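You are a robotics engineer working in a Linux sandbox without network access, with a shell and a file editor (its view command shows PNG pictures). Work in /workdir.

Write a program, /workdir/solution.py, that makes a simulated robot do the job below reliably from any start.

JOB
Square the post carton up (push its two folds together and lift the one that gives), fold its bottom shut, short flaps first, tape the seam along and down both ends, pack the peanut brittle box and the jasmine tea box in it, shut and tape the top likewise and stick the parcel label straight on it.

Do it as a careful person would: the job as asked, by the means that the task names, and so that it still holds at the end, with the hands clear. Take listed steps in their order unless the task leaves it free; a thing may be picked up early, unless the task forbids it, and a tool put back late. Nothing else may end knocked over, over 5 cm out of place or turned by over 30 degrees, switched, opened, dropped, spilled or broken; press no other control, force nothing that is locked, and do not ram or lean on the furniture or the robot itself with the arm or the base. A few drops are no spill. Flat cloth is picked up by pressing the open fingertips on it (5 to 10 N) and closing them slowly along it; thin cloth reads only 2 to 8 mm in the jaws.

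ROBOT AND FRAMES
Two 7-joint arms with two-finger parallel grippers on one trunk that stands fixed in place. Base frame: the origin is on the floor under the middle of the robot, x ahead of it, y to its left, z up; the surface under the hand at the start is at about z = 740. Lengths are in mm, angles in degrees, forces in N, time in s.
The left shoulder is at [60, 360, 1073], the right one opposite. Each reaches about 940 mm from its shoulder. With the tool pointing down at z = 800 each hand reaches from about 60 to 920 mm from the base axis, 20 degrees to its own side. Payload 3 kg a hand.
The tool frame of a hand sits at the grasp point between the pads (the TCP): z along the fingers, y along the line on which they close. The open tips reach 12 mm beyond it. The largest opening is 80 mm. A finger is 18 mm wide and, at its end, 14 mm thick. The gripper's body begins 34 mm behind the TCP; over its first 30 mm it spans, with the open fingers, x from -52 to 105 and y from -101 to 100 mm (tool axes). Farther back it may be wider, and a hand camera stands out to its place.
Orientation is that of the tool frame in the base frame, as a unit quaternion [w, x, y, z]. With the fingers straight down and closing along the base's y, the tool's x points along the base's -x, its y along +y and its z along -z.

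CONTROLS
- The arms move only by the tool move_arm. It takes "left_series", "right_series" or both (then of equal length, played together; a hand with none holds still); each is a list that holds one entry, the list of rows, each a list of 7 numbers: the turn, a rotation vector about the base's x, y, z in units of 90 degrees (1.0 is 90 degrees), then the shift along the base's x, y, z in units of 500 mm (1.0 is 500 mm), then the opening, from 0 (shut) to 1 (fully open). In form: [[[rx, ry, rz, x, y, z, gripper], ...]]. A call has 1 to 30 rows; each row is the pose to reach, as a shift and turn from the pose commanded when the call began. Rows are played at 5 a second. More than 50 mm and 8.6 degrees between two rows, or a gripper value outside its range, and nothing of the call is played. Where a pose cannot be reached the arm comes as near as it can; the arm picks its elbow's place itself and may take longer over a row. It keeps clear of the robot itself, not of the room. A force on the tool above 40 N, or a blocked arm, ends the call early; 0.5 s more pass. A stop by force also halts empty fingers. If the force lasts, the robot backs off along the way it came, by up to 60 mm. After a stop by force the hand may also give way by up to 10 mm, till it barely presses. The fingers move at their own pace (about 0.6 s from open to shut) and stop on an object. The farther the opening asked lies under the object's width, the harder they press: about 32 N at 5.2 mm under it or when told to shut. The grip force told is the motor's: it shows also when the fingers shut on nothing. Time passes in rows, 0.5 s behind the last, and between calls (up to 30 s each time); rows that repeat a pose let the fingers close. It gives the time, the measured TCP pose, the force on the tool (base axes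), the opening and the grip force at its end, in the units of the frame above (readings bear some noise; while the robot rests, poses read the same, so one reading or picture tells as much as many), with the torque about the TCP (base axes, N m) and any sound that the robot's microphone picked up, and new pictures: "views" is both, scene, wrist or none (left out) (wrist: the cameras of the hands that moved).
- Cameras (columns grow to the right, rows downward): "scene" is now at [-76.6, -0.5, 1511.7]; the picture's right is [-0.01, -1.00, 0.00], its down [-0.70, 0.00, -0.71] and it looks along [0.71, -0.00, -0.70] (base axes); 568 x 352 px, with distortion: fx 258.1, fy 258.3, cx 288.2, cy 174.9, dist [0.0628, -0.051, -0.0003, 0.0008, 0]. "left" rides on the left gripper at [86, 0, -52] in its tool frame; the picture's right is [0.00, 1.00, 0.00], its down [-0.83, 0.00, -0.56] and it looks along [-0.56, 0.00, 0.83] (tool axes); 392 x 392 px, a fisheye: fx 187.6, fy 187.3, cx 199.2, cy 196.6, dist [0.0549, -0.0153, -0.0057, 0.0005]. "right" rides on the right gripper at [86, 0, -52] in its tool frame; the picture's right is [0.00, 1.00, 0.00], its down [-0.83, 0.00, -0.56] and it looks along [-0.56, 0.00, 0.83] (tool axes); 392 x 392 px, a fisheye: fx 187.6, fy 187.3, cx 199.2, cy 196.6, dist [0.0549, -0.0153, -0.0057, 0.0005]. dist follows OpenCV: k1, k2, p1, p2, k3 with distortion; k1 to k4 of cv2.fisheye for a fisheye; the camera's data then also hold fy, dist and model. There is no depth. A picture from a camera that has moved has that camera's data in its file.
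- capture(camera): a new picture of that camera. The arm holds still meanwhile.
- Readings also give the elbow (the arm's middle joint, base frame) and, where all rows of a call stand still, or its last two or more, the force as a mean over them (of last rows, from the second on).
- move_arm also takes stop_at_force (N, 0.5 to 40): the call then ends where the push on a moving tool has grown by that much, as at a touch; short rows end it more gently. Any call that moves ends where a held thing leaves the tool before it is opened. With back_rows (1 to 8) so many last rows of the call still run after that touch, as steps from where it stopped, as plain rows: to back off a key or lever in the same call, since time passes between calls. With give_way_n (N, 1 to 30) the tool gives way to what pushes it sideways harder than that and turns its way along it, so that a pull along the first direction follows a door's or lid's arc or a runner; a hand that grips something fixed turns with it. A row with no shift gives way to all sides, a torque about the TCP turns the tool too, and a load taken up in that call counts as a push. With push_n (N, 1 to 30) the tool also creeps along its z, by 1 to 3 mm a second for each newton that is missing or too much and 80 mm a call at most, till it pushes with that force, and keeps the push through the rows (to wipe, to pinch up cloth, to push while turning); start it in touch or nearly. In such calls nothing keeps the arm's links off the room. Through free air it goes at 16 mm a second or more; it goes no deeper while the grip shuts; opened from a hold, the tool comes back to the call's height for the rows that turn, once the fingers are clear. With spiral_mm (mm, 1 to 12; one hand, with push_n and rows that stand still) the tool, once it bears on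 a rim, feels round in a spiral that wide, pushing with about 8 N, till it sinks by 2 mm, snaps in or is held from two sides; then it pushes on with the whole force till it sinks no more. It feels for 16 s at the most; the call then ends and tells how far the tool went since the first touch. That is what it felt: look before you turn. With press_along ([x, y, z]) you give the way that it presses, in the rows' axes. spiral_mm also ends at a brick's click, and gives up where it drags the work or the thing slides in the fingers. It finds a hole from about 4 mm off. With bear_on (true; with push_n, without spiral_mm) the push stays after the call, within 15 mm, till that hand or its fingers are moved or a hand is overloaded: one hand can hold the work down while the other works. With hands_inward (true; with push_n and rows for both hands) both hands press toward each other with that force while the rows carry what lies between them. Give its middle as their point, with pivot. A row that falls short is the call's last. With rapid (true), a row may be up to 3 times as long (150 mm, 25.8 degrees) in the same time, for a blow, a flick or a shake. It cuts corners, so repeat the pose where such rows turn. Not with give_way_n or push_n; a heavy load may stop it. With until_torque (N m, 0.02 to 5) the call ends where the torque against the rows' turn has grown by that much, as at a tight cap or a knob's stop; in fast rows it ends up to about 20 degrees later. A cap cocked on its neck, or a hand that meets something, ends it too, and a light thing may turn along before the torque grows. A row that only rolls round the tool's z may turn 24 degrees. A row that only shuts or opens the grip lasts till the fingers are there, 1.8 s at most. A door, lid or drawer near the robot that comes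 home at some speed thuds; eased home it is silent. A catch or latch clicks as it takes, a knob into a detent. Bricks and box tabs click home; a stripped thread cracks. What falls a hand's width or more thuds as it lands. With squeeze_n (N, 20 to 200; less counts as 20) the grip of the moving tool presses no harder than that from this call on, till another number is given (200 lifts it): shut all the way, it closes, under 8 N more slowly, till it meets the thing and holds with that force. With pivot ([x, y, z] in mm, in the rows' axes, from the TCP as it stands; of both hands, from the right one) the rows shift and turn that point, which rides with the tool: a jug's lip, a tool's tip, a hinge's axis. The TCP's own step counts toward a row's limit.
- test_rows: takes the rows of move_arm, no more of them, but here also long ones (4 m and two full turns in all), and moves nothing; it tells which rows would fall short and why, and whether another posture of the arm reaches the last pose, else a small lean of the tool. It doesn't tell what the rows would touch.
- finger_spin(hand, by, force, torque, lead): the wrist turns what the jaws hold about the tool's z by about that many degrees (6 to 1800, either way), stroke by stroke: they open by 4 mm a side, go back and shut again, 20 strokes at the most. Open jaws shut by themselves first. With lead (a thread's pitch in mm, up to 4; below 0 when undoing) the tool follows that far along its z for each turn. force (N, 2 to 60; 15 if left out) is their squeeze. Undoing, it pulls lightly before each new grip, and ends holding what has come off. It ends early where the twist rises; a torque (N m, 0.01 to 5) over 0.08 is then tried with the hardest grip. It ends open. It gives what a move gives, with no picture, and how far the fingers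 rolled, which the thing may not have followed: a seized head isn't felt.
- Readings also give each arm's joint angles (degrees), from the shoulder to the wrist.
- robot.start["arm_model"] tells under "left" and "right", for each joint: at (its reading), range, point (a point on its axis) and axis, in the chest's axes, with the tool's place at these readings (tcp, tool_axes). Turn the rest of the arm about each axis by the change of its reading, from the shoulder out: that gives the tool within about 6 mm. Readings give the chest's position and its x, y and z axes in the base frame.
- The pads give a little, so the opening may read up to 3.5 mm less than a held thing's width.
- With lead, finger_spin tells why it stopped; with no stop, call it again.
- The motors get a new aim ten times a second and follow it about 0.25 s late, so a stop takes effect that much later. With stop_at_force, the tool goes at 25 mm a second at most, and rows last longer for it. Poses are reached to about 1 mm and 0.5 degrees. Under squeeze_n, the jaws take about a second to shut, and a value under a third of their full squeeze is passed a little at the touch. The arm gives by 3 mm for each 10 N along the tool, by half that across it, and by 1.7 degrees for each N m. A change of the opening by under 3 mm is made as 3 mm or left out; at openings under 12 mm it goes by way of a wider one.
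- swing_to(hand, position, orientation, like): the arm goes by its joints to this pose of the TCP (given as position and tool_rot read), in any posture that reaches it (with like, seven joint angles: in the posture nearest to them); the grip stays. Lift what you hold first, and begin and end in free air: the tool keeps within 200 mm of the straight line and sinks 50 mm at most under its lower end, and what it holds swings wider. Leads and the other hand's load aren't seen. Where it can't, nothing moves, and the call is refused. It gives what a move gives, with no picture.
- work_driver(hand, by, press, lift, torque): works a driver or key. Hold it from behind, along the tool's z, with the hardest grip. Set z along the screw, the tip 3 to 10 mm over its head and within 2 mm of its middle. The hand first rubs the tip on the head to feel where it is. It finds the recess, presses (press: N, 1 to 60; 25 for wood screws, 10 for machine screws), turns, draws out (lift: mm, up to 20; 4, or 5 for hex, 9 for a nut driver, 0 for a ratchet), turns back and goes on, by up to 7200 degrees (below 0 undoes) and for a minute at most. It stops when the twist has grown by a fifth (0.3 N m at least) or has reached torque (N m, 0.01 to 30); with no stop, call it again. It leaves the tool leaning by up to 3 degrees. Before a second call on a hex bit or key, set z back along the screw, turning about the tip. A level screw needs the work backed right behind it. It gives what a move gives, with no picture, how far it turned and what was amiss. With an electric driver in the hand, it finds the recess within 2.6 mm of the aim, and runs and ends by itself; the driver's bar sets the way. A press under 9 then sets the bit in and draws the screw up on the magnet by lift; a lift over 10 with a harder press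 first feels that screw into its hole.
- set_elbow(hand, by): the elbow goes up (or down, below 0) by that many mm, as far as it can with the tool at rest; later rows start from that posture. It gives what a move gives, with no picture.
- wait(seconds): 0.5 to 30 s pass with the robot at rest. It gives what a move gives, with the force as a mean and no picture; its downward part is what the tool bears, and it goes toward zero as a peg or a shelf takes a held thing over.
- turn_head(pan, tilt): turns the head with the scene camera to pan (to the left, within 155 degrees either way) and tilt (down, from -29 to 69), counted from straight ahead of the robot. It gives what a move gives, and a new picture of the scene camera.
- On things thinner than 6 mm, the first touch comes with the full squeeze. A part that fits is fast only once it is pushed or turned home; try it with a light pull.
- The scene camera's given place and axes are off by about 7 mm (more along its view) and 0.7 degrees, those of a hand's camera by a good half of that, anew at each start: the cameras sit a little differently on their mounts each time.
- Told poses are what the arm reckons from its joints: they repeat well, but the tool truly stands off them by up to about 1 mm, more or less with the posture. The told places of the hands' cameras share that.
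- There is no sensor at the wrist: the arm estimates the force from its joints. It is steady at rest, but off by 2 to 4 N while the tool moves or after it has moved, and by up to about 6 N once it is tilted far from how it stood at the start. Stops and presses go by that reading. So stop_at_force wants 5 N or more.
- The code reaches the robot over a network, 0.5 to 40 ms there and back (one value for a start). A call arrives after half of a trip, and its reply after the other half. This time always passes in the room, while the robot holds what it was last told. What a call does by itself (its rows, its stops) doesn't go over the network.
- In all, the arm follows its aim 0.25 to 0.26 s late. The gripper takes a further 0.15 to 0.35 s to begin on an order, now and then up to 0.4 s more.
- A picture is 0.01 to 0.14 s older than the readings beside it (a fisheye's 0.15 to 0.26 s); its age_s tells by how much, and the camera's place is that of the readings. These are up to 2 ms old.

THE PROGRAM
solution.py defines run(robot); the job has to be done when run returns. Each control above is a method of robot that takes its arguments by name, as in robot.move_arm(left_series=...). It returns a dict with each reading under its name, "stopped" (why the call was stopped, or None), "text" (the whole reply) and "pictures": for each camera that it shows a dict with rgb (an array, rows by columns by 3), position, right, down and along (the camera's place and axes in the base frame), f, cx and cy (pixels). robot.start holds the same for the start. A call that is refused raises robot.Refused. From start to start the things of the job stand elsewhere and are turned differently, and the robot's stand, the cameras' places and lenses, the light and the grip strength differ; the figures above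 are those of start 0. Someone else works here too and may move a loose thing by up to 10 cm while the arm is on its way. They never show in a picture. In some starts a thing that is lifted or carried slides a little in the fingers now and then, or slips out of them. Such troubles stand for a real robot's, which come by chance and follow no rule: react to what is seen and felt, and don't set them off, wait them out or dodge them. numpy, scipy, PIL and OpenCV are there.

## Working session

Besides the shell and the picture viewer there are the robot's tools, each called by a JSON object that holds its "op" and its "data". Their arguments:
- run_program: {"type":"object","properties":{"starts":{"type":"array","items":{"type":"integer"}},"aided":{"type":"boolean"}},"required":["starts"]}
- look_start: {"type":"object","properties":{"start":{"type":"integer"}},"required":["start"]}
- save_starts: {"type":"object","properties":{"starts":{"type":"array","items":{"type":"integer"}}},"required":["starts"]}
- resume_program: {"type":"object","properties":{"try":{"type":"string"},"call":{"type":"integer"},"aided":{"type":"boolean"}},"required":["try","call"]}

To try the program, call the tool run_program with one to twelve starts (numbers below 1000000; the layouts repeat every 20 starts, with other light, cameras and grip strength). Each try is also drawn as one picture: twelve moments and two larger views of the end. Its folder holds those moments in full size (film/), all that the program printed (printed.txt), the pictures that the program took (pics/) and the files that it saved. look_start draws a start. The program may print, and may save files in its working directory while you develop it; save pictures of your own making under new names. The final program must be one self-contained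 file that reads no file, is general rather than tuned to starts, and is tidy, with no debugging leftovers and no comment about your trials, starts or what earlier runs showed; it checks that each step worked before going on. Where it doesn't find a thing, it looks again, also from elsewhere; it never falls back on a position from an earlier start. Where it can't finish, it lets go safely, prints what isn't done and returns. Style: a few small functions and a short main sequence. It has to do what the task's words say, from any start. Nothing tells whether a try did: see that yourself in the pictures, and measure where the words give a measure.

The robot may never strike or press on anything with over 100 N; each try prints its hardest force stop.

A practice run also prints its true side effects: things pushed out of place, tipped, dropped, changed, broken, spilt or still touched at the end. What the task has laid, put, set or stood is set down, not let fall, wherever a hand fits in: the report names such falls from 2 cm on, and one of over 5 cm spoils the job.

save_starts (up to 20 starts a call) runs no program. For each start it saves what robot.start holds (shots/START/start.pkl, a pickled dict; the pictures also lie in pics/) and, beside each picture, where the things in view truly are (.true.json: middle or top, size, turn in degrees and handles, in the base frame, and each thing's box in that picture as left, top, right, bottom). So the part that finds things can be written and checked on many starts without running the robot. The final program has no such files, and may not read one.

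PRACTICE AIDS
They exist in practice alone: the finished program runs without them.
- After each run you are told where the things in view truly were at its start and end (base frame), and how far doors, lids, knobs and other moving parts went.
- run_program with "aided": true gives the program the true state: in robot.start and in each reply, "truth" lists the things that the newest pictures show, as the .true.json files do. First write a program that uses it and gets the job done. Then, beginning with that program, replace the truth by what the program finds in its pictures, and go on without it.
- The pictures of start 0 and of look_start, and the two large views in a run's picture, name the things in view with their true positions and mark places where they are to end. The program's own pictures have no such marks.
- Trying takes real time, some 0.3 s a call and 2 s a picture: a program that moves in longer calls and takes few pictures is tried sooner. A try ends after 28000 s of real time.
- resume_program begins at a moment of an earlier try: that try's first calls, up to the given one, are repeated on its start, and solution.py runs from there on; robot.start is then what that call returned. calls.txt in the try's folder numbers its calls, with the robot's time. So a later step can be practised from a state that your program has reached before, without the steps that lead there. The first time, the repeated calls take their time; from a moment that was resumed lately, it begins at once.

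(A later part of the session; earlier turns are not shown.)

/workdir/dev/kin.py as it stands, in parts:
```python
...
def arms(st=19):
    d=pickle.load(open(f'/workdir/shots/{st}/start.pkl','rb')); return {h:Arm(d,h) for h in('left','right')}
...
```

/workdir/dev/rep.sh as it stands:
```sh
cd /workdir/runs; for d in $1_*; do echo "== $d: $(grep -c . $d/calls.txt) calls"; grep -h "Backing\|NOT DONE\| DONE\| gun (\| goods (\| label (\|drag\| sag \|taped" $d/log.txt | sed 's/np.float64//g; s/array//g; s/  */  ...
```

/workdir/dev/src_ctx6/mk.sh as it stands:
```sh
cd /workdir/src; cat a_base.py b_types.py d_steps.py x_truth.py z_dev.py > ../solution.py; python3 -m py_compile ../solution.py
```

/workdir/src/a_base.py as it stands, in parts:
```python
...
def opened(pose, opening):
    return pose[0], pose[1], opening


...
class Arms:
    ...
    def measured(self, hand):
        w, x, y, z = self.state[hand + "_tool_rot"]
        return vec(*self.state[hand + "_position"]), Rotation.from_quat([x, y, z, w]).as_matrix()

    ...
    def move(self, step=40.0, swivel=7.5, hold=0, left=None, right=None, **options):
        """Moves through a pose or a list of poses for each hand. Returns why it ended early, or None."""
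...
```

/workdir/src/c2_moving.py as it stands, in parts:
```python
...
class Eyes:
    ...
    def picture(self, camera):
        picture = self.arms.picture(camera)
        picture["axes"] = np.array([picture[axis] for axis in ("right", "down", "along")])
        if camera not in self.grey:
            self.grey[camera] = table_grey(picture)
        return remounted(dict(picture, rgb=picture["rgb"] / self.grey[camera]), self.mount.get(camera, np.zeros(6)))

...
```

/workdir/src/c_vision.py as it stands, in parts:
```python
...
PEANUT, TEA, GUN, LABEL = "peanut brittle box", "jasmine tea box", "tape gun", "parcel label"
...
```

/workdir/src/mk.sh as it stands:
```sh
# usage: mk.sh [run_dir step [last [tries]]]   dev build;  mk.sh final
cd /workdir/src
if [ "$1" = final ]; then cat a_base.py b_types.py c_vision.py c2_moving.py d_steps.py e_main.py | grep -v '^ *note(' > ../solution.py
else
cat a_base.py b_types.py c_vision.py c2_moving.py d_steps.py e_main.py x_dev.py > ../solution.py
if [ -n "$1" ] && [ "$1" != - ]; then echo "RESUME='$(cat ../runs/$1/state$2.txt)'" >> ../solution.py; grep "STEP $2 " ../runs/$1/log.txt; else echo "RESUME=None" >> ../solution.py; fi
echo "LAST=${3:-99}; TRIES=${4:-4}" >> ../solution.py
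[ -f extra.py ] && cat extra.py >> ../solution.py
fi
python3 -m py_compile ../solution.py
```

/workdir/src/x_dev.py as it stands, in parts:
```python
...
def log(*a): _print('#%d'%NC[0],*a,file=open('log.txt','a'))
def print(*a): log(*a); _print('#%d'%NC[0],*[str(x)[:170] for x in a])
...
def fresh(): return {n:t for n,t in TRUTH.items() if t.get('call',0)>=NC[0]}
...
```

```bash
cd /workdir/dev; sh rep.sh 090; cd ../runs; echo; sed -n '/STEP 14/,$p' 090_start45/log.txt | cut -c1-200; awk '$1>=455 && $1<=470' 090_start45/joints.txt | cut -c1-110; awk '$1>=508 && $1<=518' 090_start47/joints.txt | cut -c1-110
```

```text
== 090_start40: 579 calls
#37 drag pea [-60.1 10.5 0. ] 0.0 [ -8.5 -14.1 773. ] [-0. -1.] 13.8;#43 goods (([11.2, -0.2, 19. ]), 0) 49.6 9.2;#54 drag jas [-40.1 23.7 0. ] -45.0 [ 31.9 10.5 785. ] [ 0.1 -1. ] 7.1;#60 goods (([-40. , -2.7, 15. ]), 0) 48.0 9.2;#197 gun (([-32.6, 17.1, -0.4]), 0) 21.8 36.8;#199 sag 34.3 1.1;#219 gun (([-32.4, 16.9, -0.4]), 89) 21.8 37.0;#234 taped -1 2.2;#234 taped -1 1.7;#237 taped 1 2.4;#237 taped 1 1.7;#299 Backing off: the peanut brittle box is not between the fingers;#320 goods (([-8.9, -0.1, 14.3]), 0) 49.6 8.9;#324 goods (([-10.3, -0.7, 13.4]), 0) 49.6 8.5;#349 goods (([-9.5, -0.6, 17.3]), 0) 47.5 9.5;#353 goods (([-10.3, -0.5, 17.5]), 0) 47.5 9.2;#468 gun (([-32.8, 17.4, 0. ]), 1) 21.8 37.1;#470 sag 32.5 0.3;#490 gun (([-32.5, 17.2, -0.5]), 90) 21.8 37.0;#505 taped -1 2.2;#505 taped -1 1.4;#508 taped 1 2.4;#508 taped 1 1.7;#545 label ((-1.7), (30.0), (-0.3));#579 DONE 1186.9;
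== 090_start41: 563 calls
#42 drag pea [-52.9 61.2 0. ] -45.0 [ 0. 0. 773.] [ 0. -1.] 20;#49 goods (([-0.4, 0.4, 14.8]), 0) 48.7 15.4;#201 gun (([-31.4, 17.3, 0.3]), 0) 21.8 32.0;#203 sag 33.9 0.5;#222 gun (([-31.5, 17. , 0.3]), 90) 22.0 32.0;#237 taped -1 2.3;#237 taped -1 1.4;#240 taped 1 2.2;#240 taped 1 1.5;#303 goods (([-8.2, 0.6, 15. ]), 0) 48.7 15.4;#307 goods (([-8.5, 0.5, 15. ]), 0) 48.7 15.2;#333 goods (([-9.9, -0.1, 17.4]), 0) 46.7 15.8;#337 goods (([-10.2, -0.1, 17.7]), 0) 46.7 15.5;#452 gun (([-32.6, 17.4, 1.3]), 2) 21.8 31.9;#454 sag 35.7 2.8;#474 gun (([-32.6, 17.1, 1.7]), 90) 22.0 31.8;#489 taped -1 2.2;#489 taped -1 1.5;#492 taped 1 2.2;#492 taped 1 1.5;#529 label ((3.7), (30.3), (-0.0));#563 DONE 1136.8;
== 090_start42: 526 calls
#167 gun (([-30.2, 17.1, 0.2]), 0) 21.8 24.3;#169 sag 44.2 0.2;#189 gun (([-31.4, 16. , -0.4]), 90) 22.4 23.8;#204 taped -1 2.4;#204 taped -1 1.8;#207 taped 1 2.2;#207 taped 1 1.7;#270 goods (([-10.3, 0.3, 14.8]), 0) 48.8 14.1;#274 goods (([-10.1, 0.3, 14.8]), 0) 48.8 14.2;#297 goods (([-8.9, -0.1, 17.4]), 0) 47.9 7.3;#301 goods (([-8.8, -0.5, 17.1]), 0) 47.9 7.2;#416 gun (([-32. , 16.7, -0.3]), 0) 21.8 24.3;#418 sag 43.5 0.4;#437 gun (([-32.9, 15.4, -0.7]), 90) 22.8 23.3;#452 taped -1 2.4;#452 taped -1 1.7;#455 taped 1 2.3;#455 taped 1 1.6;#492 label ((3.2), (29.6), (0.1));#526 DONE 1069.0;
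== 090_start43: 525 calls
#167 gun (([-31.8, 17.8, -0. ]), 0) 21.8 30.7;#169 sag 41.7 0.1;#189 gun (([-33. , 16.9, 0.4]), 90) 22.1 31.2;#204 taped -1 2.4;#204 taped -1 1.8;#207 taped 1 2.4;#207 taped 1 1.6;#269 goods (([-10.3, 0.3, 14.6]), 0) 49.7 7.7;#273 goods (([-10.1, 0. , 15.2]), 0) 49.7 8.0;#296 goods (([-10.1, 0.4, 16.8]), 0) 47.8 7.4;#300 goods (([-10.2, -0.3, 17.6]), 0) 47.8 7.6;#415 gun (([-31.2, 17.7, 0.4]), 0) 21.8 31.0;#417 sag 42.5 0.1;#436 gun (([-32.2, 17.2, 0. ]), 90) 22.1 30.8;#451 taped -1 2.4;#451 taped -1 1.8;#454 taped 1 2.4;#454 taped 1 1.7;#491 label ((-1.8), (26.7), (-0.4));#525 DONE 1090.3;
== 090_start44: 544 calls
#166 gun (([-31.3, 17.4, -0.3]), 0) 21.8 29.2;#168 sag 46.3 0.0;#188 gun (([-32.1, 16.5, -0.2]), 90) 22.2 28.9;#203 taped -1 2.6;#203 taped -1 1.8;#206 taped 1 2.3;#206 taped 1 1.7;#267 goods (([-8.6, 0.3, 15.4]), 0) 49.6 7.7;#271 goods (([-9.7, 0.1, 17.3]), 1) 49.6 8.0;#294 goods (([-9.3, -0.5, 17.1]), 0) 47.4 8.8;#295 Backing off: stopped in row 5 (left hand): the held thing left the tool; the commanded pose is now the measured one;#314 goods (([-8.3, 0.3, 17.4]), 0) 47.7 7.8;#318 goods (([-8.9, -0.6, 17.5]), 0) 47.7 7.9;#433 gun (([-31.8, 17. , -0. ]), 0) 21.8 29.0;#435 sag 46.0 0.1;#455 gun (([-32.5, 16.3, -0.5]), 90) 22.2 29.2;#470 taped -1 2.6;#470 taped -1 1.8;#473 taped 1 2.2;#473 taped 1 1.6;#510 label ((0.0), (28.1), (-0.2));#544 DONE 1131.3;
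== 090_start45: 472 calls
#165 gun (([-31.6, 17.2, -0.4]), 0) 22.0 36.7;#167 sag 40.9 0.1;#186 gun (([-32.4, 16.9, -0.2]), 90) 22.0 37.3;#201 taped -1 2.2;#201 taped -1 1.9;#204 taped 1 2.4;#204 taped 1 1.5;#266 goods (([-11. , 0. , 14.1]), 0) 49.3 10.4;#270 goods (([-10.9, 0.1, 14.3]), 0) 49.3 10.4;#293 goods (([-10.4, 0.1, 16.6]), 0) 47.3 10.1;#297 goods (([-10.5, 0.3, 16.5]), 1) 47.3 9.5;#412 gun (([-31.9, 17.3, 1.3]), 0) 22.0 37.4;#414 sag 42.1 0.1;#433 gun (([-31.7, 17.4, 0.6]), 90) 22.0 37.1;#448 taped -1 2.2;#448 taped -1 1.5;#451 taped 1 2.3;#451 taped 1 1.6;#467 Backing off: it found no way there; nothing moved;#473 Backing off: it found no way there; nothing moved;#476 Backing off: it found no way there; nothing moved;#479 Backing off: it found no way there; nothing moved;#482 Backing off: it found no way there; nothing moved;#482 NOT DONE take the label;
== 090_start46: 127 calls
#35 drag pea [158.2 241.6 0. ] 0.0 [ 0. 0. 773.] [-0. -1.] 15.2;#41 goods (([-5.1, 0.3, 13.8]), 0) 49.8 8.2;#42 Backing off: stopped in row 24 (left hand): the held thing left the tool; the commanded pose is now the measured one;#55 drag pea [154.9 269.6 0. ] 0.0 [ 0. 0. 773.] [ 0. -1.] 15.1;#60 Backing off: stopped in row 3 (left hand): the held thing left the tool; the commanded pose is now the measured one;#95 Backing off: the peanut brittle box is not to be seen;#126 Backing off: the peanut brittle box is not to be seen;#127 NOT DONE make room round the boxes;
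== 090_start47: 522 calls
#77 Backing off: stopped in row 5 (right hand): the force on the tool passed its limit at 40 N (the readings are from after the stop); the commanded p;#213 gun (([-33.1, 17.1, 0.6]), 0) 21.9 42.1;#215 sag 45.1 0.6;#235 gun (([-33.9, 17.3, 1.3]), 90) 21.9 43.4;#250 taped -1 2.0;#250 taped -1 1.6;#253 taped 1 2.1;#253 taped 1 1.4;#314 goods (([-7.8, -0.4, 15.2]), 0) 49.8 7.5;#318 goods (([-7.7, -0.2, 15.8]), 0) 49.8 7.4;#342 goods (([-9. , 0.1, 17.4]), 0) 46.5 18.4;#346 goods (([-9.2, 0.5, 17.8]), 0) 46.5 18.8;#461 gun (([-34. , 17.2, 0.6]), 0) 21.9 43.0;#463 sag 45.5 0.4;#483 gun (([-34.6, 17.1, 0.9]), 90) 21.9 43.2;#498 taped -1 2.0;#498 taped -1 1.3;#501 taped 1 2.1;#501 taped 1 1.4;#517 Backing off: it found no way there; nothing moved;#523 Backing off: it found no way there; nothing moved;#526 Backing off: it found no way there; nothing moved;#529 Backing off: it found no way there; nothing moved;#532 Backing off: it found no way there; nothing moved;#532 NOT DONE take the label;
== 090_start48: 297 calls
#172 gun (([-32.2, 17.7, 0.2]), 0) 21.8 36.0;#174 sag 41.1 0.0;#177 Backing off: stopped in row 17 (left hand): the force on the tool passed its limit at 40 N (the readings are from after the stop); the commanded ;#211 gun (([-32.1, 17.5, 0.5]), 0) 21.8 35.8;#213 sag 41.3 -0.1;#216 Backing off: stopped in row 16 (left hand): the force on the tool passed its limit at 40 N (the readings are from after the stop); the commanded ;#246 Backing off: it found no way there; nothing moved;#273 gun (([-31. , 17. , -0.2]), 0) 21.8 36.3;#275 sag 39.6 -0.1;#288 Backing off: row 29 (row 29: joint 4 at its end (1 is at the shoulder); short by 4.0 mm and 1.0 degrees);#299 NOT DONE shut and tape the bottom;
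== 090_start49: 560 calls
#191 gun (([-32.4, 16.6, 0.4]), 0) 22.0 42.2;#193 sag 43.1 0.5;#213 gun (([-33. , 16.8, -0.5]), 90) 22.0 42.0;#228 taped -1 2.5;#228 taped -1 1.7;#231 taped 1 2.1;#231 taped 1 1.4;#293 goods (([-8.6, 0.3, 14.9]), 0) 49.7 7.5;#297 goods (([-8.8, -0.1, 15.2]), 0) 49.7 6.5;#320 goods (([-8.5, -0.2, 17.7]), 0) 47.7 7.1;#324 goods (([-8.8, -0.5, 18.1]), 0) 47.7 7.6;#439 gun (([-31.8, 17.2, 0.3]), 0) 22.0 41.6;#441 sag 42.9 0.5;#460 gun (([-32.7, 17.2, -0.5]), 90) 22.0 41.8;#475 taped -1 2.4;#475 taped -1 1.7;#478 taped 1 2.1;#478 taped 1 1.5;#514 label ((4.0), (28.6), (0.3));#560 DONE 1125.6;

#451 STEP 14 take the label
#454   see white fish [753.1 162.4 -22.9] 1.00 [ 752.  164. -112.]
#460 pinched [709.3 180.8 831.5] [[760.0, 161.0, 827.0], -112.0, 0, [815.0, 840.0], [76.0, 114.0, 0.0]] [0.5, 0.3, 16.0] 0.6
#463 up [ 692.7  187.8 1000. ] [[724.0, 175.0, 954.0], -112.0, 56, [909.0, 1000.0], [76.0, 114.0, 0.0]] [1.7, -1.0, 0.4] 0.3
#467 Backing off: it found no way there; nothing moved
#473 Backing off: it found no way there; nothing moved
#476 Backing off: it found no way there; nothing moved
#479 Backing off: it found no way there; nothing moved
#482 Backing off: it found no way there; nothing moved
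#482 NOT DONE take the label
455 move_arm L [22, 14, -7, 109, 2, 51, -1] [666, 185, 1017] F[0, 0, 0] w44.1 R [0, 25, 14, 87, -7, 67, -171] 
456 swing_to L [-22, 26, 31, 112, -141, -3, 30] [663, 200, 941] F[2, -2, 1] w44.1 R [0, 25, 14, 87, -7, 67, -1
457 move_arm L [-29, 45, 39, 108, -149, 9, 25] [677, 194, 831] F[1, 0, 2] w44.1 R [0, 25, 14, 87, -7, 67, -171
458 move_arm L [-22, 47, 34, 101, -142, 6, 21] [709, 180, 831] F[0, 0, 0] w44.1 R [0, 25, 14, 87, -7, 67, -171
459 move_arm L [-23, 47, 35, 101, -143, 6, 21] [711, 180, 839] F[0, 0, 16] w0.6 R [0, 25, 14, 87, -7, 67, -171
461 move_arm L [-22, 35, 32, 107, -134, 0, 19] [692, 188, 901] F[2, -1, 0] w0.3 R [0, 25, 14, 87, -7, 67, -171
462 move_arm L [11, 22, -8, 105, -117, -17, 17] [692, 187, 1000] F[1, -1, 0] w0.3 R [0, 25, 14, 87, -7, 67, -1
465 move_arm L [30, 20, -28, 92, -136, -30, 44] [692, 188, 1089] F[2, 0, 1] w0.3 R [0, 25, 14, 87, -7, 67, -17
468 wait L [30, 20, -28, 92, -136, -30, 44] [692, 188, 1089] F[2, 0, 1] w0.3 R [0, 25, 14, 87, -7, 67, -171] [
469 move_arm L [30, 20, -28, 92, -136, -30, 44] [692, 188, 1089] F[2, 0, 1] w0.3 R [0, 24, 15, 83, -6, 72, -17
470 move_arm L [30, 20, -28, 92, -136, -30, 44] [692, 188, 1089] F[2, 0, 1] w0.3 R [0, 24, 15, 82, -6, 73, -17
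508 move_arm L [-24, 52, 34, 95, -136, 0, 7] [729, 196, 831] F[0, -1, -1] w44.1 R [0, 27, 15, 85, -7, 68, -171
509 move_arm L [-25, 52, 36, 95, -138, 0, 8] [732, 194, 839] F[2, -3, 12] w0.3 R [0, 27, 15, 85, -7, 68, -171]
511 move_arm L [-23, 39, 29, 101, -129, -6, 7] [714, 205, 901] F[-1, -1, 0] w0.3 R [0, 27, 15, 85, -7, 68, -17
512 move_arm L [3, 27, -1, 96, -125, -23, 19] [714, 205, 1000] F[0, -1, -2] w0.3 R [0, 27, 15, 85, -7, 68, -17
515 move_arm L [9, 24, -5, 84, -145, -33, 43] [713, 205, 1090] F[0, -1, -1] w0.3 R [0, 27, 15, 86, -7, 68, -17
518 wait L [9, 24, -5, 84, -144, -33, 43] [713, 204, 1090] F[0, -2, -1] w0.3 R [0, 27, 15, 86, -7, 68, -171] [
```

```bash
cd /workdir/runs; sed -n '/STEP 2/,$p' 090_start46/log.txt | cut -c1-200 | head -30; awk '$1>=24 && $1<=62' 090_start46/joints.txt | sed 's/ R .* w[0-9.]* / /' | cut -c1-170
```

```text
#32 STEP 2 make room round the boxes
#35   see yellow fish [491.8 -51.6  94.1] 0.68 [489. -53. -86.]
#35 drag pea [158.2 241.6   0. ] 0.0 [  0.   0. 773.] [-0. -1.] 15.297536248922121
#41 goods (array([-5.1,  0.3, 13.8]), 0) 49.8 8.2
#42 Backing off: stopped in row 24 (left hand): the held thing left the tool; the commanded pose is now the measured one
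#55   see yellow fish [495.1 -64.6  93.7] 0.69 [493. -65. -86.]
#55 drag pea [154.9 269.6   0. ] 0.0 [  0.   0. 773.] [ 0. -1.] 15.175587401034278
#60 Backing off: stopped in row 3 (left hand): the held thing left the tool; the commanded pose is now the measured one
#68   see yellow fish [ 369.1 -246.6    0. ] 0.00 [379. 330. 180.]
#71   see yellow radi [ 757.3 -621.1  147.6] 0.23 [379. 330. 180.]
#74   see yellow fish [ 369.1 -246.6    0. ] 0.00 [379. 330. 180.]
#77   see yellow radi [ 773.4 -681.7   73.4] 0.29 [379. 330. 180.]
#80   see yellow fish [ 369.1 -246.6    0. ] 0.00 [379. 330. 180.]
#83   see yellow radi [ 757.3 -625.3  154.3] 0.20 [379. 330. 180.]
#86   see yellow fish [ 369.1 -246.6    0. ] 0.00 [379. 330. 180.]
#89   see yellow radi [ 970.6 -192.5  268.9] 0.51 [379. 330. 180.]
#92   see yellow fish [ 369.1 -246.6    0. ] 0.00 [379. 330. 180.]
#95   see yellow radi [ 810.5 -695.3  110.8] 0.30 [379. 330. 180.]
#95 Backing off: the peanut brittle box is not to be seen
#99   see yellow fish [ 369.1 -246.6    0. ] 0.00 [379. 330. 180.]
#102   see yellow radi [ 813.3 -696.   113.5] 0.30 [379. 330. 180.]
#105   see yellow fish [ 369.1 -246.6    0. ] 0.00 [379. 330. 180.]
#108   see yellow radi [ 776.6 -683.6   75.8] 0.28 [379. 330. 180.]
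#111   see yellow fish [ 369.1 -246.6    0. ] 0.00 [379. 330. 180.]
#114   see yellow radi [218.8 163.8  16.9] 0.22 [379. 330. 180.]
#117   see yellow fish [ 369.1 -246.6    0. ] 0.00 [379. 330. 180.]
#120   see yellow radi [ 758.5 -622.4  168.4] 0.19 [379. 330. 180.]
#123   see yellow fish [ 369.1 -246.6    0. ] 0.00 [379. 330. 180.]
#126   see yellow radi [ 778.7 -668.2   78.6] 0.28 [379. 330. 180.]
#126 Backing off: the peanut brittle box is not to be seen
24 move_arm L [57, 7, -9, 121, 2, 25, -1] [486, -117, 1049] F[-1, 0, 0] w80.2  
26 swing_to L [116, 13, -64, 127, -59, 18, 1] [429, -135, 1021] F[-4, -1, 2] w80.2  
27 move_arm L [116, 13, -64, 127, -59, 18, 1] [429, -135, 1021] F[-4, -1, 2] w80.2  
29 move_arm L [119, 0, -63, 125, -59, 31, -5] [428, -136, 1090] F[-2, -2, 1] w80.2  
30 swing_to L [2, -43, 2, 150, 1, 73, 3] [379, 329, 1119] F[0, 1, -1] w80.2  
33 swing_to L [36, 5, 7, 121, 0, 55, 0] [458, -20, 1005] F[-1, 0, 0] w80.2  
34 move_arm L [36, 5, 7, 121, -1, 55, 0] [458, -18, 1004] F[-1, 0, 0] w80.2  
36 move_arm L [36, 5, 7, 121, -1, 55, 0] [458, -18, 1004] F[-1, 0, 0] w71.8  
37 swing_to L [48, 19, -2, 102, -9, 69, -35] [491, -51, 990] F[-1, 0, 0] w71.8  
38 move_arm L [49, 36, -3, 106, -9, 49, -32] [491, -51, 807] F[0, 0, 1] w71.8  
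39 move_arm L [48, 40, -3, 105, -10, 46, -31] [491, -51, 772] F[0, 0, 0] w71.8  
40 move_arm L [48, 40, -3, 105, -10, 46, -32] [491, -51, 772] F[0, 0, 0] w49.8  
42 move_arm L [28, 33, -10, 107, -11, 45, -58] [650, 190, 832] F[0, 0, -1] w47.9 stopped in row 24 (left hand): the held thing left the tool; 
43 wait L [28, 33, -10, 107, -11, 45, -58] [650, 190, 832] F[-1, 0, -1] w47.9  
44 move_arm L [28, 18, -9, 104, -11, 63, -61] [650, 190, 999] F[-2, 2, 0] w47.9  
45 swing_to L [60, 19, -15, 102, -4, 70, -38] [491, -51, 999] F[-1, 0, -1] w47.9  
46 move_arm L [58, 39, -13, 106, -1, 47, -38] [492, -51, 788] F[-2, 1, 0] w47.9  
47 move_arm L [58, 40, -13, 105, -1, 47, -37] [492, -52, 780] F[0, 1, 0] w46.4 stopped in row 6 (left hand): the force on the tool changed  
48 move_arm L [58, 40, -13, 105, -1, 47, -37] [491, -51, 780] F[0, 0, 1] w72.2  
49 move_arm L [58, 36, -13, 104, -2, 51, -37] [492, -62, 818] F[-1, 0, 0] w72.2  
50 move_arm L [60, 16, -15, 92, -5, 82, -39] [492, -61, 1090] F[0, 1, 0] w72.2  
51 swing_to L [1, -43, 2, 150, 2, 73, 3] [380, 330, 1120] F[-1, 0, 0] w72.2  
52 move_arm L [1, -43, 2, 150, 2, 73, 3] [380, 330, 1120] F[-1, 0, 0] w80.2  
53 swing_to L [37, 5, 6, 121, -1, 55, 1] [458, -20, 1005] F[-1, 0, 0] w80.2  
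54 move_arm L [37, 5, 6, 121, 0, 55, 0] [458, -20, 1004] F[-1, 0, 1] w80.2  
56 move_arm L [37, 5, 6, 121, 0, 55, 0] [458, -20, 1005] F[-1, 0, 1] w71.8  
57 swing_to L [99, 28, -61, 109, 29, 59, 118] [495, -64, 990] F[-3, 0, 0] w71.8  
58 move_arm L [89, 47, -46, 110, 48, 45, 107] [495, -65, 807] F[-1, 0, 0] w71.8  
59 move_arm L [86, 50, -43, 109, 51, 42, 106] [494, -64, 771] F[0, 0, 0] w71.8  
60 move_arm L [86, 50, -43, 109, 51, 42, 106] [494, -64, 772] F[-1, 0, 0] w46.4 stopped in row 3 (left hand): the held thing left the tool;  
61 wait L [86, 50, -43, 109, 51, 42, 106] [494, -64, 772] F[0, 0, 0] w46.4  
62 move_arm L [88, 45, -46, 110, 47, 44, 108] [494, -64, 812] F[-1, 0, 0] w46.4  
```

```bash
cd /workdir/runs; ls 090_start46 090_start46/pics | head -50; sed -n '40,48p;57,66p' 090_start46/calls.txt | cut -c1-400; awk '$1>=296 && $1<=301' 090_start40/joints.txt | sed 's/ R .* w[0-9.]* / /' | cut -c1-220;  awk '$1>=290 && $1<=299' 090_start44/joints.txt | sed 's/ R .* w[0-9.]* / /' | cut -c1-220; sed -n '/STEP 9/,/STEP 10/p' 090_start40/log.txt | cut -c1-150
```

```text
090_start46:
calls.txt
film
film.png
joints.txt
log.txt
pics
printed.txt
solution.py
state0.txt
state1.txt
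state2.txt

090_start46/pics:
000_left.json
000_left.png
000_right.json
000_right.png
000_scene.json
000_scene.png
001_scene.json
001_scene.png
006_scene.json
006_scene.png
007_left.json
007_left.png
008_right.json
008_right.png
011_right.json
011_right.png
015_right.json
015_right.png
018_right.json
018_right.png
025_left.json
025_left.png
028_left.json
028_left.png
032_left.json
032_left.png
036_scene.json
036_scene.png
037_scene.json
037_scene.png
040_left.json
040_left.png
048_left.json
048_left.png
066_left.json
066_left.png
40 49.6 s move_arm
41 49.7 s capture
42 54.9 s move_arm
43 56.4 s wait
44 58.4 s move_arm
45 60.8 s swing_to
46 63.5 s move_arm
47 65.1 s move_arm
48 67.6 s move_arm
57 84.4 s swing_to
58 86.6 s move_arm
59 88.5 s move_arm
60 89.9 s move_arm
61 91.4 s wait
62 93.0 s move_arm
63 94.9 s move_arm
64 98.9 s swing_to
65 100.9 s move_arm
66 103.0 s swing_to
296 move_arm L [29, 36, -7, 114, -32, 30, -68] [620, 148, 775] F[1, 0, 0] w71.7  
297 move_arm L [30, 36, -7, 114, -32, 30, -68] [620, 148, 775] F[2, 0, 0] w48.2  
298 move_arm L [30, 36, -7, 114, -32, 30, -68] [620, 148, 775] F[1, 0, 0] w45.1  
299 move_arm L [30, 36, -7, 114, -32, 30, -68] [620, 148, 775] F[2, 0, 0] w72.1  
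300 wait L [30, 36, -7, 114, -32, 30, -68] [620, 148, 775] F[2, 0, 0] w72.1  
301 move_arm L [30, 31, -5, 116, -31, 34, -69] [613, 137, 812] F[0, 1, 0] w72.1  
290 swing_to L [33, -17, -23, 156, -22, 21, -157] [499, 265, 990] F[1, 0, 0] w69.6  
291 move_arm L [28, 17, -18, 156, -17, -13, -157] [499, 267, 813] F[0, 0, 1] w69.6  
292 move_arm L [27, 25, -18, 153, -17, -19, -155] [499, 266, 779] F[0, 0, 0] w69.6  
293 move_arm L [27, 25, -18, 153, -17, -19, -155] [499, 267, 779] F[0, -1, 1] w47.4  
295 move_arm L [30, 2, -22, 158, -21, 0, -156] [499, 266, 884] F[1, 0, -1] w45.9 stopped in row 5 (left hand): the held thing left the tool;  
296 wait L [30, 2, -22, 158, -21, 0, -156] [499, 266, 884] F[1, 0, 0] w45.9  
297 move_arm L [29, -7, -22, 160, -26, 6, -153] [485, 267, 921] F[1, 0, -1] w45.9  
298 move_arm L [33, -32, -20, 151, -20, 40, -158] [485, 268, 1090] F[1, -1, -1] w45.9  
299 swing_to L [1, -43, 3, 150, 2, 73, 3] [379, 329, 1119] F[1, 0, 1] w45.9  
#284 STEP 9 pack the peanut brittle box
#286   see card fish [ 597.  -236.    -3.4   89.8  -30.5  -31.4   -0.1   -0.4] 1.00 [[598.0, -237.0, 177.0], -30, -31, 0, 0]
#288   see yellow fish [ 753.9 -257.7   88.7] 0.67 [619. 145.  59.]
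#292   see yellow fish [619.2 146.1  58.8] 0.96 [619. 145.  59.]
#299 Backing off: the peanut brittle box is not between the fingers
#306   see card fish [ 596.9 -235.9   -3.5   89.9  -30.7  -31.6   -0.2   -0.3] 1.00 [[598.0, -237.0, 177.0], -30, -31, 0, 0]
#308   see yellow fish [ 463.6 -236.2   46.3] 0.15 [565.  84.  59.]
#312   see yellow fish [565.   85.2  58.6] 0.95 [565.  84.  59.]
#314   see yellow fish [564.8  85.   58.9] 0.96 [565.  84.  59.]
#320 goods (array([-8.9, -0.1, 14.3]), 0) 49.6 8.9
#324 goods (array([-10.3,  -0.7,  13.4]), 0) 49.6 8.5
#333   see yellow fish [ 599.3 -229.6   86.6] 0.86 [ 598. -233.  -93.]
#333 STEP 10 pack the jasmine tea box
```

View /workdir/runs/090_start46/film.png

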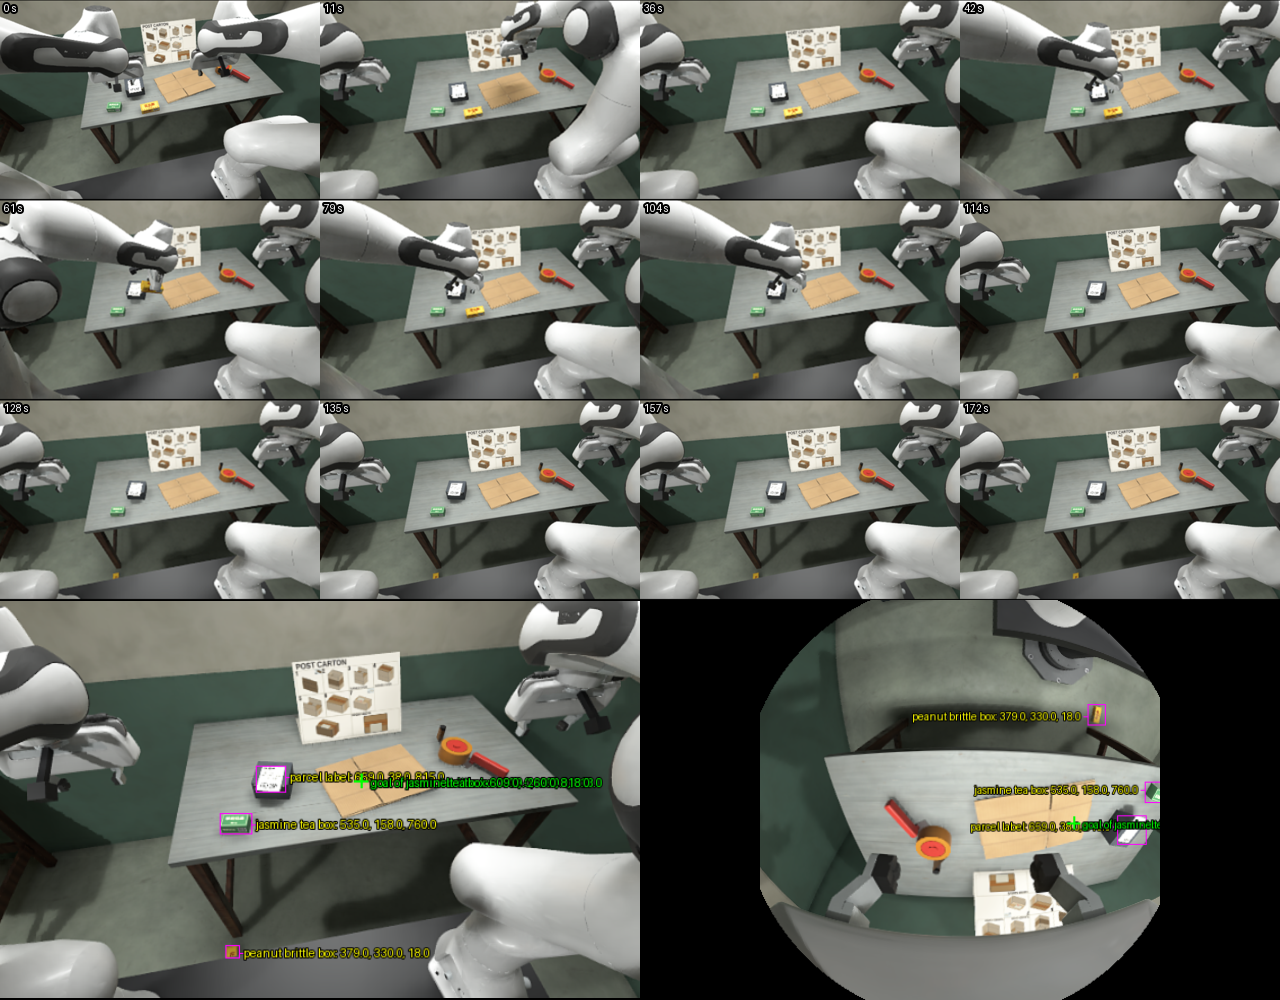

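```bash
cd /workdir/src; cat > extra.py <<'E'
def job(arms,eyes):
    def exp():
        arms.pose['left']=(*arms.measured('left'),72)
        def show(t): s=arms.state; print(t,s['left_grip_width'],s['left_gripper_force'],s['left_wrist_force'],s['stopped'])
        show('start')
        arms.move(hold=3,squeeze_n=20,left=opened(arms.pose['left'],48)); show('48'); log(arms.state['text'])
        arms.state=arms.robot.wait(seconds=1); show('wait')
        arms.picture('left'); print(fresh().get(PEANUT))
        arms.move(hold=3,left=opened(arms.pose['left'],48)); show('48 again')
        arms.move(hold=3,left=opened(arms.pose['left'],60)); show('60')
        for o in 52,49,46,60,50,47,60,49:
            arms.move(hold=3,left=opened(arms.pose['left'],o)); show(o)
    for k in range(2): yield 'a',None
    yield 'exp',exp
E
sh mk.sh 090_start46 2 99 1; cd ../runs; sed -n '/STEP 3/,/STEP 4/p' 090_start47/log.txt | cut -c1-170; awk '$1>=68 && $1<=80' 090_start47/joints.txt | cut -c1-220
```

```text
#32 STEP 2 make room round the boxes
#50 STEP 3 square the carton up
#55   see card fish [ 602.4 -180.4   15.8    2.4] 1.00 [[541.0, -121.0, -74.0]]
#65   see card fish [ 600.6 -287.6    0.2    2.5] 1.00 [[558.0, -214.0, -90.0]]
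#77 Backing off: stopped in row 5 (right hand): the force on the tool passed its limit at 40 N (the readings are from after the stop); the commanded pose is now the measu
#88   see card fish [ 602.2 -358.2   -0.6   23.4] 0.92 [[560.0, -290.0, -91.0]]
#90   see card fish [ 602.  -358.1   -0.6   23.4] 0.94 [[560.0, -290.0, -91.0]]
#100   see card fish [ 599.4 -286.8    0.5    3.2] 1.00 [[556.0, -213.0, -90.0]]
#125   see card fish [ 602.9 -280.3    0.5   82.8] 0.86 [[558.0, -281.0, -90.0]]
#125 STEP 4 stand it bottom up
68 move_arm L [27, 54, 14, 86, -17, 41, -40] [600, -87, 753] F[0, 0, -1] w0.0 R [-12, 34, 0, 123, 0, 22, 76] [601, -489, 755] F[0, 0, 0] w0.0  
69 move_arm L [27, 53, 14, 86, -17, 41, -40] [601, -85, 754] F[0, 1, -1] w0.0 R [-10, 34, -1, 124, 0, 21, 77] [601, -472, 755] F[0, -1, -2] w0.0 stopped in row 8 (right hand): the force on the tool changed 
70 move_arm L [28, 54, 13, 85, -17, 43, -40] [603, -87, 754] F[-2, 27, 5] w0.0 R [-9, 32, -1, 125, 0, 22, 78] [600, -473, 768] F[0, -26, 0] w0.0  
71 move_arm L [24, 59, 21, 81, -12, 32, -44] [599, -156, 755] F[0, 3, -2] w0.0 R [-10, 17, -1, 126, 1, 35, 76] [601, -478, 881] F[0, -4, 1] w0.0  
72 move_arm L [28, 54, 14, 85, -17, 42, -40] [600, -92, 754] F[0, 0, 0] w0.0 R [-10, 28, -1, 125, 2, 25, 75] [601, -476, 793] F[0, -1, -1] w0.0  
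73 move_arm L [28, 54, 14, 85, -17, 42, -40] [599, -92, 754] F[0, 0, 0] w0.0 R [-28, 26, 17, 125, 8, 32, -19] [600, -443, 823] F[0, 0, 0] w69.9  
74 move_arm L [28, 54, 14, 85, -17, 42, -40] [600, -91, 754] F[-1, 3, 0] w0.0 R [-26, 29, 16, 125, 7, 28, -18] [601, -433, 793] F[1, -3, 0] w70.2  
75 move_arm L [28, 54, 14, 83, -17, 44, -40] [601, -98, 760] F[-1, 15, 0] w0.0 R [-26, 29, 15, 125, 7, 28, -18] [601, -439, 794] F[1, -13, 2] w71.4  
76 move_arm L [14, 63, 32, 87, -8, 19, -55] [599, -163, 758] F[-1, 2, -4] w0.0 R [-26, 15, 19, 126, 11, 40, -17] [602, -411, 897] F[0, -5, 13] w71.1  
77 move_arm L [13, 62, 33, 88, -8, 18, -55] [601, -157, 762] F[0, 0, 1] w0.0 R [-26, 15, 19, 127, 11, 40, -16] [600, -399, 896] F[1, 0, 0] w70.2 stopped in row 5 (right hand): the force on the tool passed  
78 wait L [13, 62, 33, 88, -8, 18, -55] [600, -157, 761] F[0, 0, 1] w0.0 R [-26, 15, 19, 127, 11, 40, -16] [600, -399, 896] F[1, 0, 0] w70.2  
79 move_arm L [13, 62, 33, 88, -8, 18, -55] [600, -158, 761] F[0, -2, 0] w0.0 R [-26, 11, 19, 126, 12, 45, -16] [600, -407, 935] F[0, -1, -1] w69.9  
80 move_arm L [13, 62, 33, 88, -8, 18, -55] [600, -158, 761] F[0, -1, 0] w0.0 R [-27, 0, 18, 116, 13, 66, -14] [600, -407, 1090] F[0, 0, 0] w69.9  
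```

{"op": "resume_program", "data": {"try": "090_start46", "call": 59, "aided": true}}

```text
start 46: the program ran to its end; ended at 107 s after 13 calls; force stops 0; side effects: pc brittle is still touched; picture: runs/091_start46/film.png
truly, at the start (base frame, mm): peanut brittle box middle [489.0, -53.0, 758.0], turned -86.0 degrees; post carton inside top [609.0, -260.0, 818.0], turned -78.0 degrees; jasmine tea box middle [535.0, 158.0, 760.0], turned -99.0 degrees; parcel label middle [639.0, 20.0, 815.0], turned -89.0 degrees; post carton front bottom flap middle [566.0, -269.0, 742.0], turned to 0.0 degrees (shut 90.0, open 0.0); post carton left bottom flap middle [563.0, -234.0, 748.0], turned to 0.0 degrees (shut 90.0, open 0.0); post carton back bottom flap middle [596.0, -416.0, 751.0], turned to 0.0 degrees (shut 90.0, open 0.0); label feeder middle [665.0, 21.0, 777.0], turned -89.0 degrees; post carton left wall middle [646.0, -217.0, 748.0], turned to 2.0 degrees (shut 90.0, open 0.0); post carton back wall middle [683.0, -398.0, 751.0], turned to 178.0 degrees (shut 90.0, open 0.0)
truly, at the end (base frame, mm): post carton middle [653.0, -251.0, 742.0], turned -78.0 degrees; peanut brittle box middle [495.0, -65.0, 758.0], turned -86.0 degrees; post carton inside top [609.0, -260.0, 818.0], turned -78.0 degrees; jasmine tea box middle [535.0, 158.0, 760.0], turned -99.0 degrees; parcel label middle [659.0, 38.0, 815.0], turned -104.0 degrees; post carton left bottom flap middle [563.0, -234.0, 748.0], turned to 0.0 degrees (shut 90.0, open 0.0); label feeder middle [684.0, 32.0, 777.0], turned -104.0 degrees; post carton left wall middle [646.0, -217.0, 748.0], turned to 2.0 degrees (shut 90.0, open 0.0); post carton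 front bottom flap middle [566.0, -269.0, 742.0], turned to 0.0 degrees (shut 90.0, open 0.0); post carton left top flap middle [729.0, -200.0, 748.0], turned to 0.0 degrees (shut 90.0, open 0.0); post carton back bottom flap middle [596.0, -416.0, 751.0], turned to 0.0 degrees (shut 90.0, open 0.0); post carton back wall middle [683.0, -398.0, 751.0], turned to 178.0 degrees (shut 90.0, open 0.0); post carton back top flap middle [770.0, -380.0, 751.0], turned to 0.0 degrees (shut 90.0, open 0.0)
truly, parts that move: post carton front bottom flap turns from 90 (shut) to 0 (open) degrees: 0 at the start, 0 to 0 on the way, 0 at the end; post carton left bottom flap turns from 90 (shut) to 0 (open) degrees: 0 at the start, 0 to 0 on the way, 0 at the end; post carton back bottom flap turns from 90 (shut) to 0 (open) degrees: 0 at the start, 0 to 0 on the way, 0 at the end; post carton left wall turns from 90 (shut) to 0 (open) degrees: 2 at the start, 2 to 2 on the way, 2 at the end; post carton back wall turns from 90 (shut) to 0 (open) degrees: 178 at the start, 178 to 178 on the way, 178 at the end; post carton left top flap turns from 90 (shut) to 0 (open) degrees: 0 at the start, 0 to 0 on the way, 0 at the end; post carton back top flap turns from 90 (shut) to 0 (open) degrees: 0 at the start, 0 to 0 on the way, 0 at the end
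#32 start 71.8 0.0 [-0.2, 0.4, 0.2] None
#33 48 46.4 18.0 [-0.7, 0.5, 0.4] stopped in row 3 (left hand): the held thing left the tool; the commanded pose is now the measured one
#34 wait 46.4 17.4 [-1.1, 0.9, 0.6] None
#35 {'name': 'peanut brittle box', 'centre': [495.0, -65.0, 758.0], 'size': [110.0, 52.0, 36.0], 'yaw': -86.0, 'tilt': 0, 'foot_top_z': [740.0, 776.0], 'call': 35}
#36 48 again 46.4 17.3 [-1.1, 0.7, 0.6] None
#37 60 60.4 0.2 [-0.7, 0.5, 0.1] None
#38 52 52.4 0.1 [-0.6, 0.4, -0.1] None
#39 49 48.3 3.7 [-0.7, 0.6, 1.2] None
#40 46 47.5 7.0 [-0.9, 0.8, 0.5] None
#41 60 59.7 0.0 [-0.5, 0.9, -0.1] None
#42 50 49.8 0.6 [-0.7, 0.7, 0.0] None
#43 47 47.9 4.8 [-0.6, 0.8, 0.2] None
#44 60 60.0 0.0 [-0.7, 0.6, 0.0] None
#45 49 49.4 0.5 [-0.7, 0.8, -0.1] None
#45 DONE 107.4
```

```bash
cd /workdir/runs; sed -n '/STEP 5/,$p' 090_start48/log.txt | cut -c1-170; awk '($1>=160 && $1<=180)||($1>=212 && $1<=218)||($1>=240 && $1<=248)' 090_start48/joints.txt | cut -c1-215
```

```text
#101 STEP 5 shut and tape the bottom
#103   see card fish [ 600.5 -237.3    7.1   82.2    0.9   -0.9   -1.     0.6] 0.99 [[589.0, -240.0, 7.0], 0, 0, 0, 0]
#110   see card fish [ 597.6 -235.3    6.1   86.8    0.5   -1.2   59.3    0.9] 0.98 [[593.0, -237.0, 6.0], 0, -2, 48, 0]
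#117   see card fish [ 598.7 -236.6    5.8   86.7    0.3   -2.1   50.6   53.6] 0.99 [[595.0, -238.0, 6.0], 0, -1, 48, 47]
#124   see card fish [ 599.4 -236.7    5.5   87.2   -0.1   -1.9   71.3   53.2] 1.00 [[596.0, -238.0, 6.0], 0, -2, 65, 47]
#131   see card fish [ 598.1 -235.9    5.2   87.2   -0.4   -2.    72.3   70.4] 0.99 [[595.0, -238.0, 5.0], -1, -2, 65, 66]
#133   see card fish [ 598.  -236.1    5.2   87.1   -0.5   -1.9   71.1   70.2] 1.00 [[595.0, -238.0, 5.0], -1, -2, 65, 66]
#146   see card fish [ 597.7 -233.7    4.4   87.2   43.5   -0.8   93.1   94.1] 0.95 [[594.0, -234.0, 4.0], 44, -1, 84, 89]
#153   see card fish [ 594.8 -233.2    4.1   89.7   37.4   43.3   94.1   95.7] 0.93 [[594.0, -235.0, 4.0], 39, 43, 87, 86]
#161   see card fish [ 595.1 -232.6    3.9   89.7   86.3   88.1   88.7   87.6] 0.95 [[595.0, -234.0, 4.0], 90, 90, 90, 90]
#165   see gun fish [ 729.6 -555.4   -2.8] 0.82 [ 729. -556.   -2.]
#172 gun (array([-32.2,  17.7,   0.2]), 0) 21.8 36.0
#174 sag 41.12149532710281 0.0
#177 Backing off: stopped in row 17 (left hand): the force on the tool passed its limit at 40 N (the readings are from after the stop); the commanded pose is now the meas
#192   see card fish [ 583.2 -242.3   -1.1   90.    84.1   86.    87.    85.4] 0.96 [[583.0, -243.0, -1.0], 90, 90, 90, 90]
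#200   see card fish [ 583.6 -242.3   -1.    90.1   87.4   88.4   89.3   89.5] 0.88 [[583.0, -243.0, -1.0], 90, 90, 90, 90]
#204   see gun fish [ 730.4 -554.9   -3.3] 0.80 [ 729. -555.   -3.]
#211 gun (array([-32.1,  17.5,   0.5]), 0) 21.8 35.8
#213 sag 41.31455399061033 -0.12983466017969672
#216 Backing off: stopped in row 16 (left hand): the force on the tool passed its limit at 40 N (the readings are from after the stop); the commanded pose is now the meas
#231   see card fish [ 574.3 -247.5   -3.9   89.5   85.4   86.9   85.5   86.8] 0.93 [[574.0, -249.0, -4.0], 90, 90, 90, 90]
#239   see card fish [ 575.1 -247.4   -3.9   89.7   87.5   88.1   89.4   88.4] 0.90 [[574.0, -249.0, -4.0], 90, 90, 90, 90]
#243   see gun fish [ 798.6 -562.3  139. ] 0.70 [ 730. -555.   -4.]
#246 Backing off: it found no way there; nothing moved
#254   see card fish [ 574.8 -247.7   -4.1   89.6   85.8   86.1   86.7   85.8] 0.92 [[574.0, -249.0, -4.0], 90, 90, 90, 90]
#262   see card fish [ 575.3 -247.7   -3.8   89.6   87.6   88.7   89.1   88.4] 0.90 [[574.0, -249.0, -4.0], 90, 90, 90, 90]
#266   see gun fish [ 731.4 -554.7   -3.8] 0.83 [ 730. -555.   -4.]
#273 gun (array([-31. ,  17. ,  -0.2]), 0) 21.8 36.3
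#275 sag 39.63963963963964 -0.11949809321521246
#288 Backing off: row 29 (row 29: joint 4 at its end (1 is at the shoulder); short by 4.0 mm and 1.0 degrees)
#299 NOT DONE shut and tape the bottom
160 move_arm L [95, 48, -45, 94, -29, 31, 94] [506, -241, 932] F[-1, -3, 22] w40.1 R [-4, -2, 4, 113, 21, 71, 78] [599, -302, 1132] F[0, 0, 0] w79.9  
162 move_arm L [95, 48, -45, 94, -29, 31, 94] [506, -240, 932] F[-1, -2, 21] w40.1 R [-4, -2, 4, 113, 21, 71, 78] [599, -302, 1132] F[0, 0, 0] w50.0  
163 swing_to L [95, 48, -45, 94, -29, 31, 94] [506, -240, 932] F[-2, -2, 22] w40.1 R [-17, 24, 0, 93, 0, 62, -15] [698, -571, 1009] F[1, 0, 1] w50.0  
164 move_arm L [95, 48, -45, 94, -29, 31, 94] [506, -240, 932] F[-2, -2, 22] w40.1 R [-17, 24, 0, 93, 0, 61, -16] [697, -570, 1008] F[1, 0, 0] w50.0  
166 move_arm L [95, 48, -45, 94, -29, 31, 94] [506, -240, 933] F[-2, -1, 22] w40.1 R [-17, 40, 0, 98, 0, 41, -16] [695, -570, 820] F[0, 0, 0] w50.0  
167 move_arm L [95, 48, -45, 94, -29, 31, 94] [506, -240, 933] F[-2, -2, 21] w40.1 R [-17, 46, 0, 96, 0, 36, -16] [695, -571, 768] F[1, -1, 0] w50.0  
168 move_arm L [95, 48, -45, 94, -29, 31, 94] [506, -240, 933] F[-2, -2, 21] w40.1 R [-17, 46, 0, 97, 0, 36, -16] [695, -571, 768] F[0, 0, 0] w21.8  
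170 move_arm L [95, 48, -45, 94, -29, 31, 94] [506, -240, 933] F[-2, -2, 21] w40.1 R [-17, 41, -1, 98, 0, 40, -15] [694, -571, 809] F[0, 0, -4] w21.8  
171 move_arm L [95, 48, -45, 94, -29, 31, 94] [506, -241, 932] F[-1, -2, 21] w40.1 R [-17, 32, 0, 99, 0, 48, -16] [695, -571, 899] F[1, -1, -4] w21.8  
173 move_arm L [95, 48, -45, 94, -29, 31, 94] [506, -240, 932] F[-2, -1, 21] w40.1 R [-28, 28, 6, 91, 73, 111, 47] [668, -388, 1144] F[0, 0, -2] w21.8  
175 move_arm L [95, 48, -45, 94, -29, 31, 94] [506, -240, 932] F[-1, 0, 20] w40.1 R [-15, 40, 12, 86, 77, 93, 43] [734, -223, 1042] F[-1, 0, -1] w21.8  
176 move_arm L [95, 48, -45, 94, -29, 31, 94] [506, -240, 932] F[-1, 0, 22] w40.1 R [-16, 37, 12, 92, 77, 93, 39] [714, -225, 1043] F[2, 0, -2] w21.8  
177 move_arm L [95, 47, -45, 95, -29, 31, 94] [505, -240, 933] F[-1, -1, 2] w40.1 R [-17, 31, 13, 93, 78, 94, 43] [709, -226, 1099] F[-3, 0, -2] w21.8 stopped in row 17 (left hand): the force on the tool passed  
178 wait L [95, 47, -45, 95, -29, 31, 94] [505, -240, 933] F[-1, 0, 2] w40.1 R [-17, 31, 13, 93, 78, 94, 43] [709, -226, 1099] F[-3, 0, -2] w21.8  
179 swing_to L [95, 48, -45, 94, -29, 31, 94] [505, -241, 933] F[-1, -2, 4] w40.1 R [-16, 24, -2, 94, 0, 60, -15] [695, -571, 999] F[1, 0, -4] w21.8  
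180 move_arm L [95, 47, -45, 95, -29, 31, 94] [505, -241, 933] F[-2, -1, 4] w40.1 R [-16, 44, -1, 97, 2, 37, -17] [696, -571, 784] F[0, 0, -3] w21.8  
212 move_arm L [96, 45, -45, 98, -34, 26, 95] [494, -243, 933] F[-1, -1, 22] w40.1 R [-28, 22, 3, 99, 74, 110, 45] [643, -403, 1144] F[-3, 0, -2] w21.8  
214 move_arm L [96, 45, -45, 98, -34, 26, 95] [494, -243, 933] F[0, -2, 21] w40.1 R [-16, 36, 10, 93, 80, 91, 40] [724, -245, 1042] F[0, 0, -2] w21.8  
215 move_arm L [96, 45, -45, 98, -34, 26, 95] [494, -243, 933] F[0, -2, 21] w40.1 R [-17, 32, 10, 99, 80, 92, 36] [703, -244, 1043] F[3, 0, -1] w21.8  
216 move_arm L [96, 45, -45, 98, -34, 26, 95] [494, -243, 933] F[0, -1, 2] w40.1 R [-18, 27, 10, 100, 81, 93, 41] [699, -245, 1098] F[-2, 1, -3] w21.8 stopped in row 16 (left hand): the force on the tool passed  
217 wait L [96, 45, -45, 98, -34, 26, 95] [494, -243, 933] F[0, -1, 2] w40.1 R [-18, 27, 10, 100, 81, 92, 41] [700, -245, 1099] F[-2, 1, -2] w21.8  
218 swing_to L [96, 45, -45, 98, -34, 26, 95] [494, -243, 933] F[-1, 0, 3] w40.1 R [-15, 24, -2, 94, 1, 60, -15] [695, -569, 999] F[1, 0, -4] w21.8  
240 move_arm L [98, 45, -46, 100, -34, 22, 94] [485, -243, 933] F[0, -1, 22] w40.1 R [-18, -9, 15, 120, 24, 69, 82] [569, -317, 1133] F[0, -1, 0] w50.0  
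241 swing_to L [98, 45, -46, 100, -34, 22, 94] [485, -242, 933] F[0, -1, 21] w40.1 R [-17, 24, 0, 94, 0, 61, -15] [696, -569, 1009] F[0, 0, 0] w50.0  
242 move_arm L [98, 45, -46, 100, -34, 22, 94] [485, -242, 933] F[0, -1, 21] w40.1 R [-17, 24, 0, 94, 0, 61, -15] [696, -569, 1008] F[0, 0, 0] w50.0  
245 swing_to L [98, 45, -46, 100, -34, 22, 94] [485, -242, 933] F[0, -1, 23] w40.1 R [-30, -32, -1, 142, -1, 69, -31] [379, -560, 1120] F[0, 1, 0] w50.0  
247 wait L [98, 45, -46, 100, -34, 22, 94] [485, -242, 933] F[0, -1, 23] w40.1 R [-30, -32, -1, 142, -1, 69, -31] [380, -560, 1120] F[0, 1, 0] w50.0  
248 move_arm L [103, 41, -48, 105, -36, 24, 96] [455, -238, 947] F[0, -2, -1] w40.1 R [-30, -32, -1, 142, -1, 69, -31] [380, -560, 1119] F[0, 1, 0] w50.0  
```

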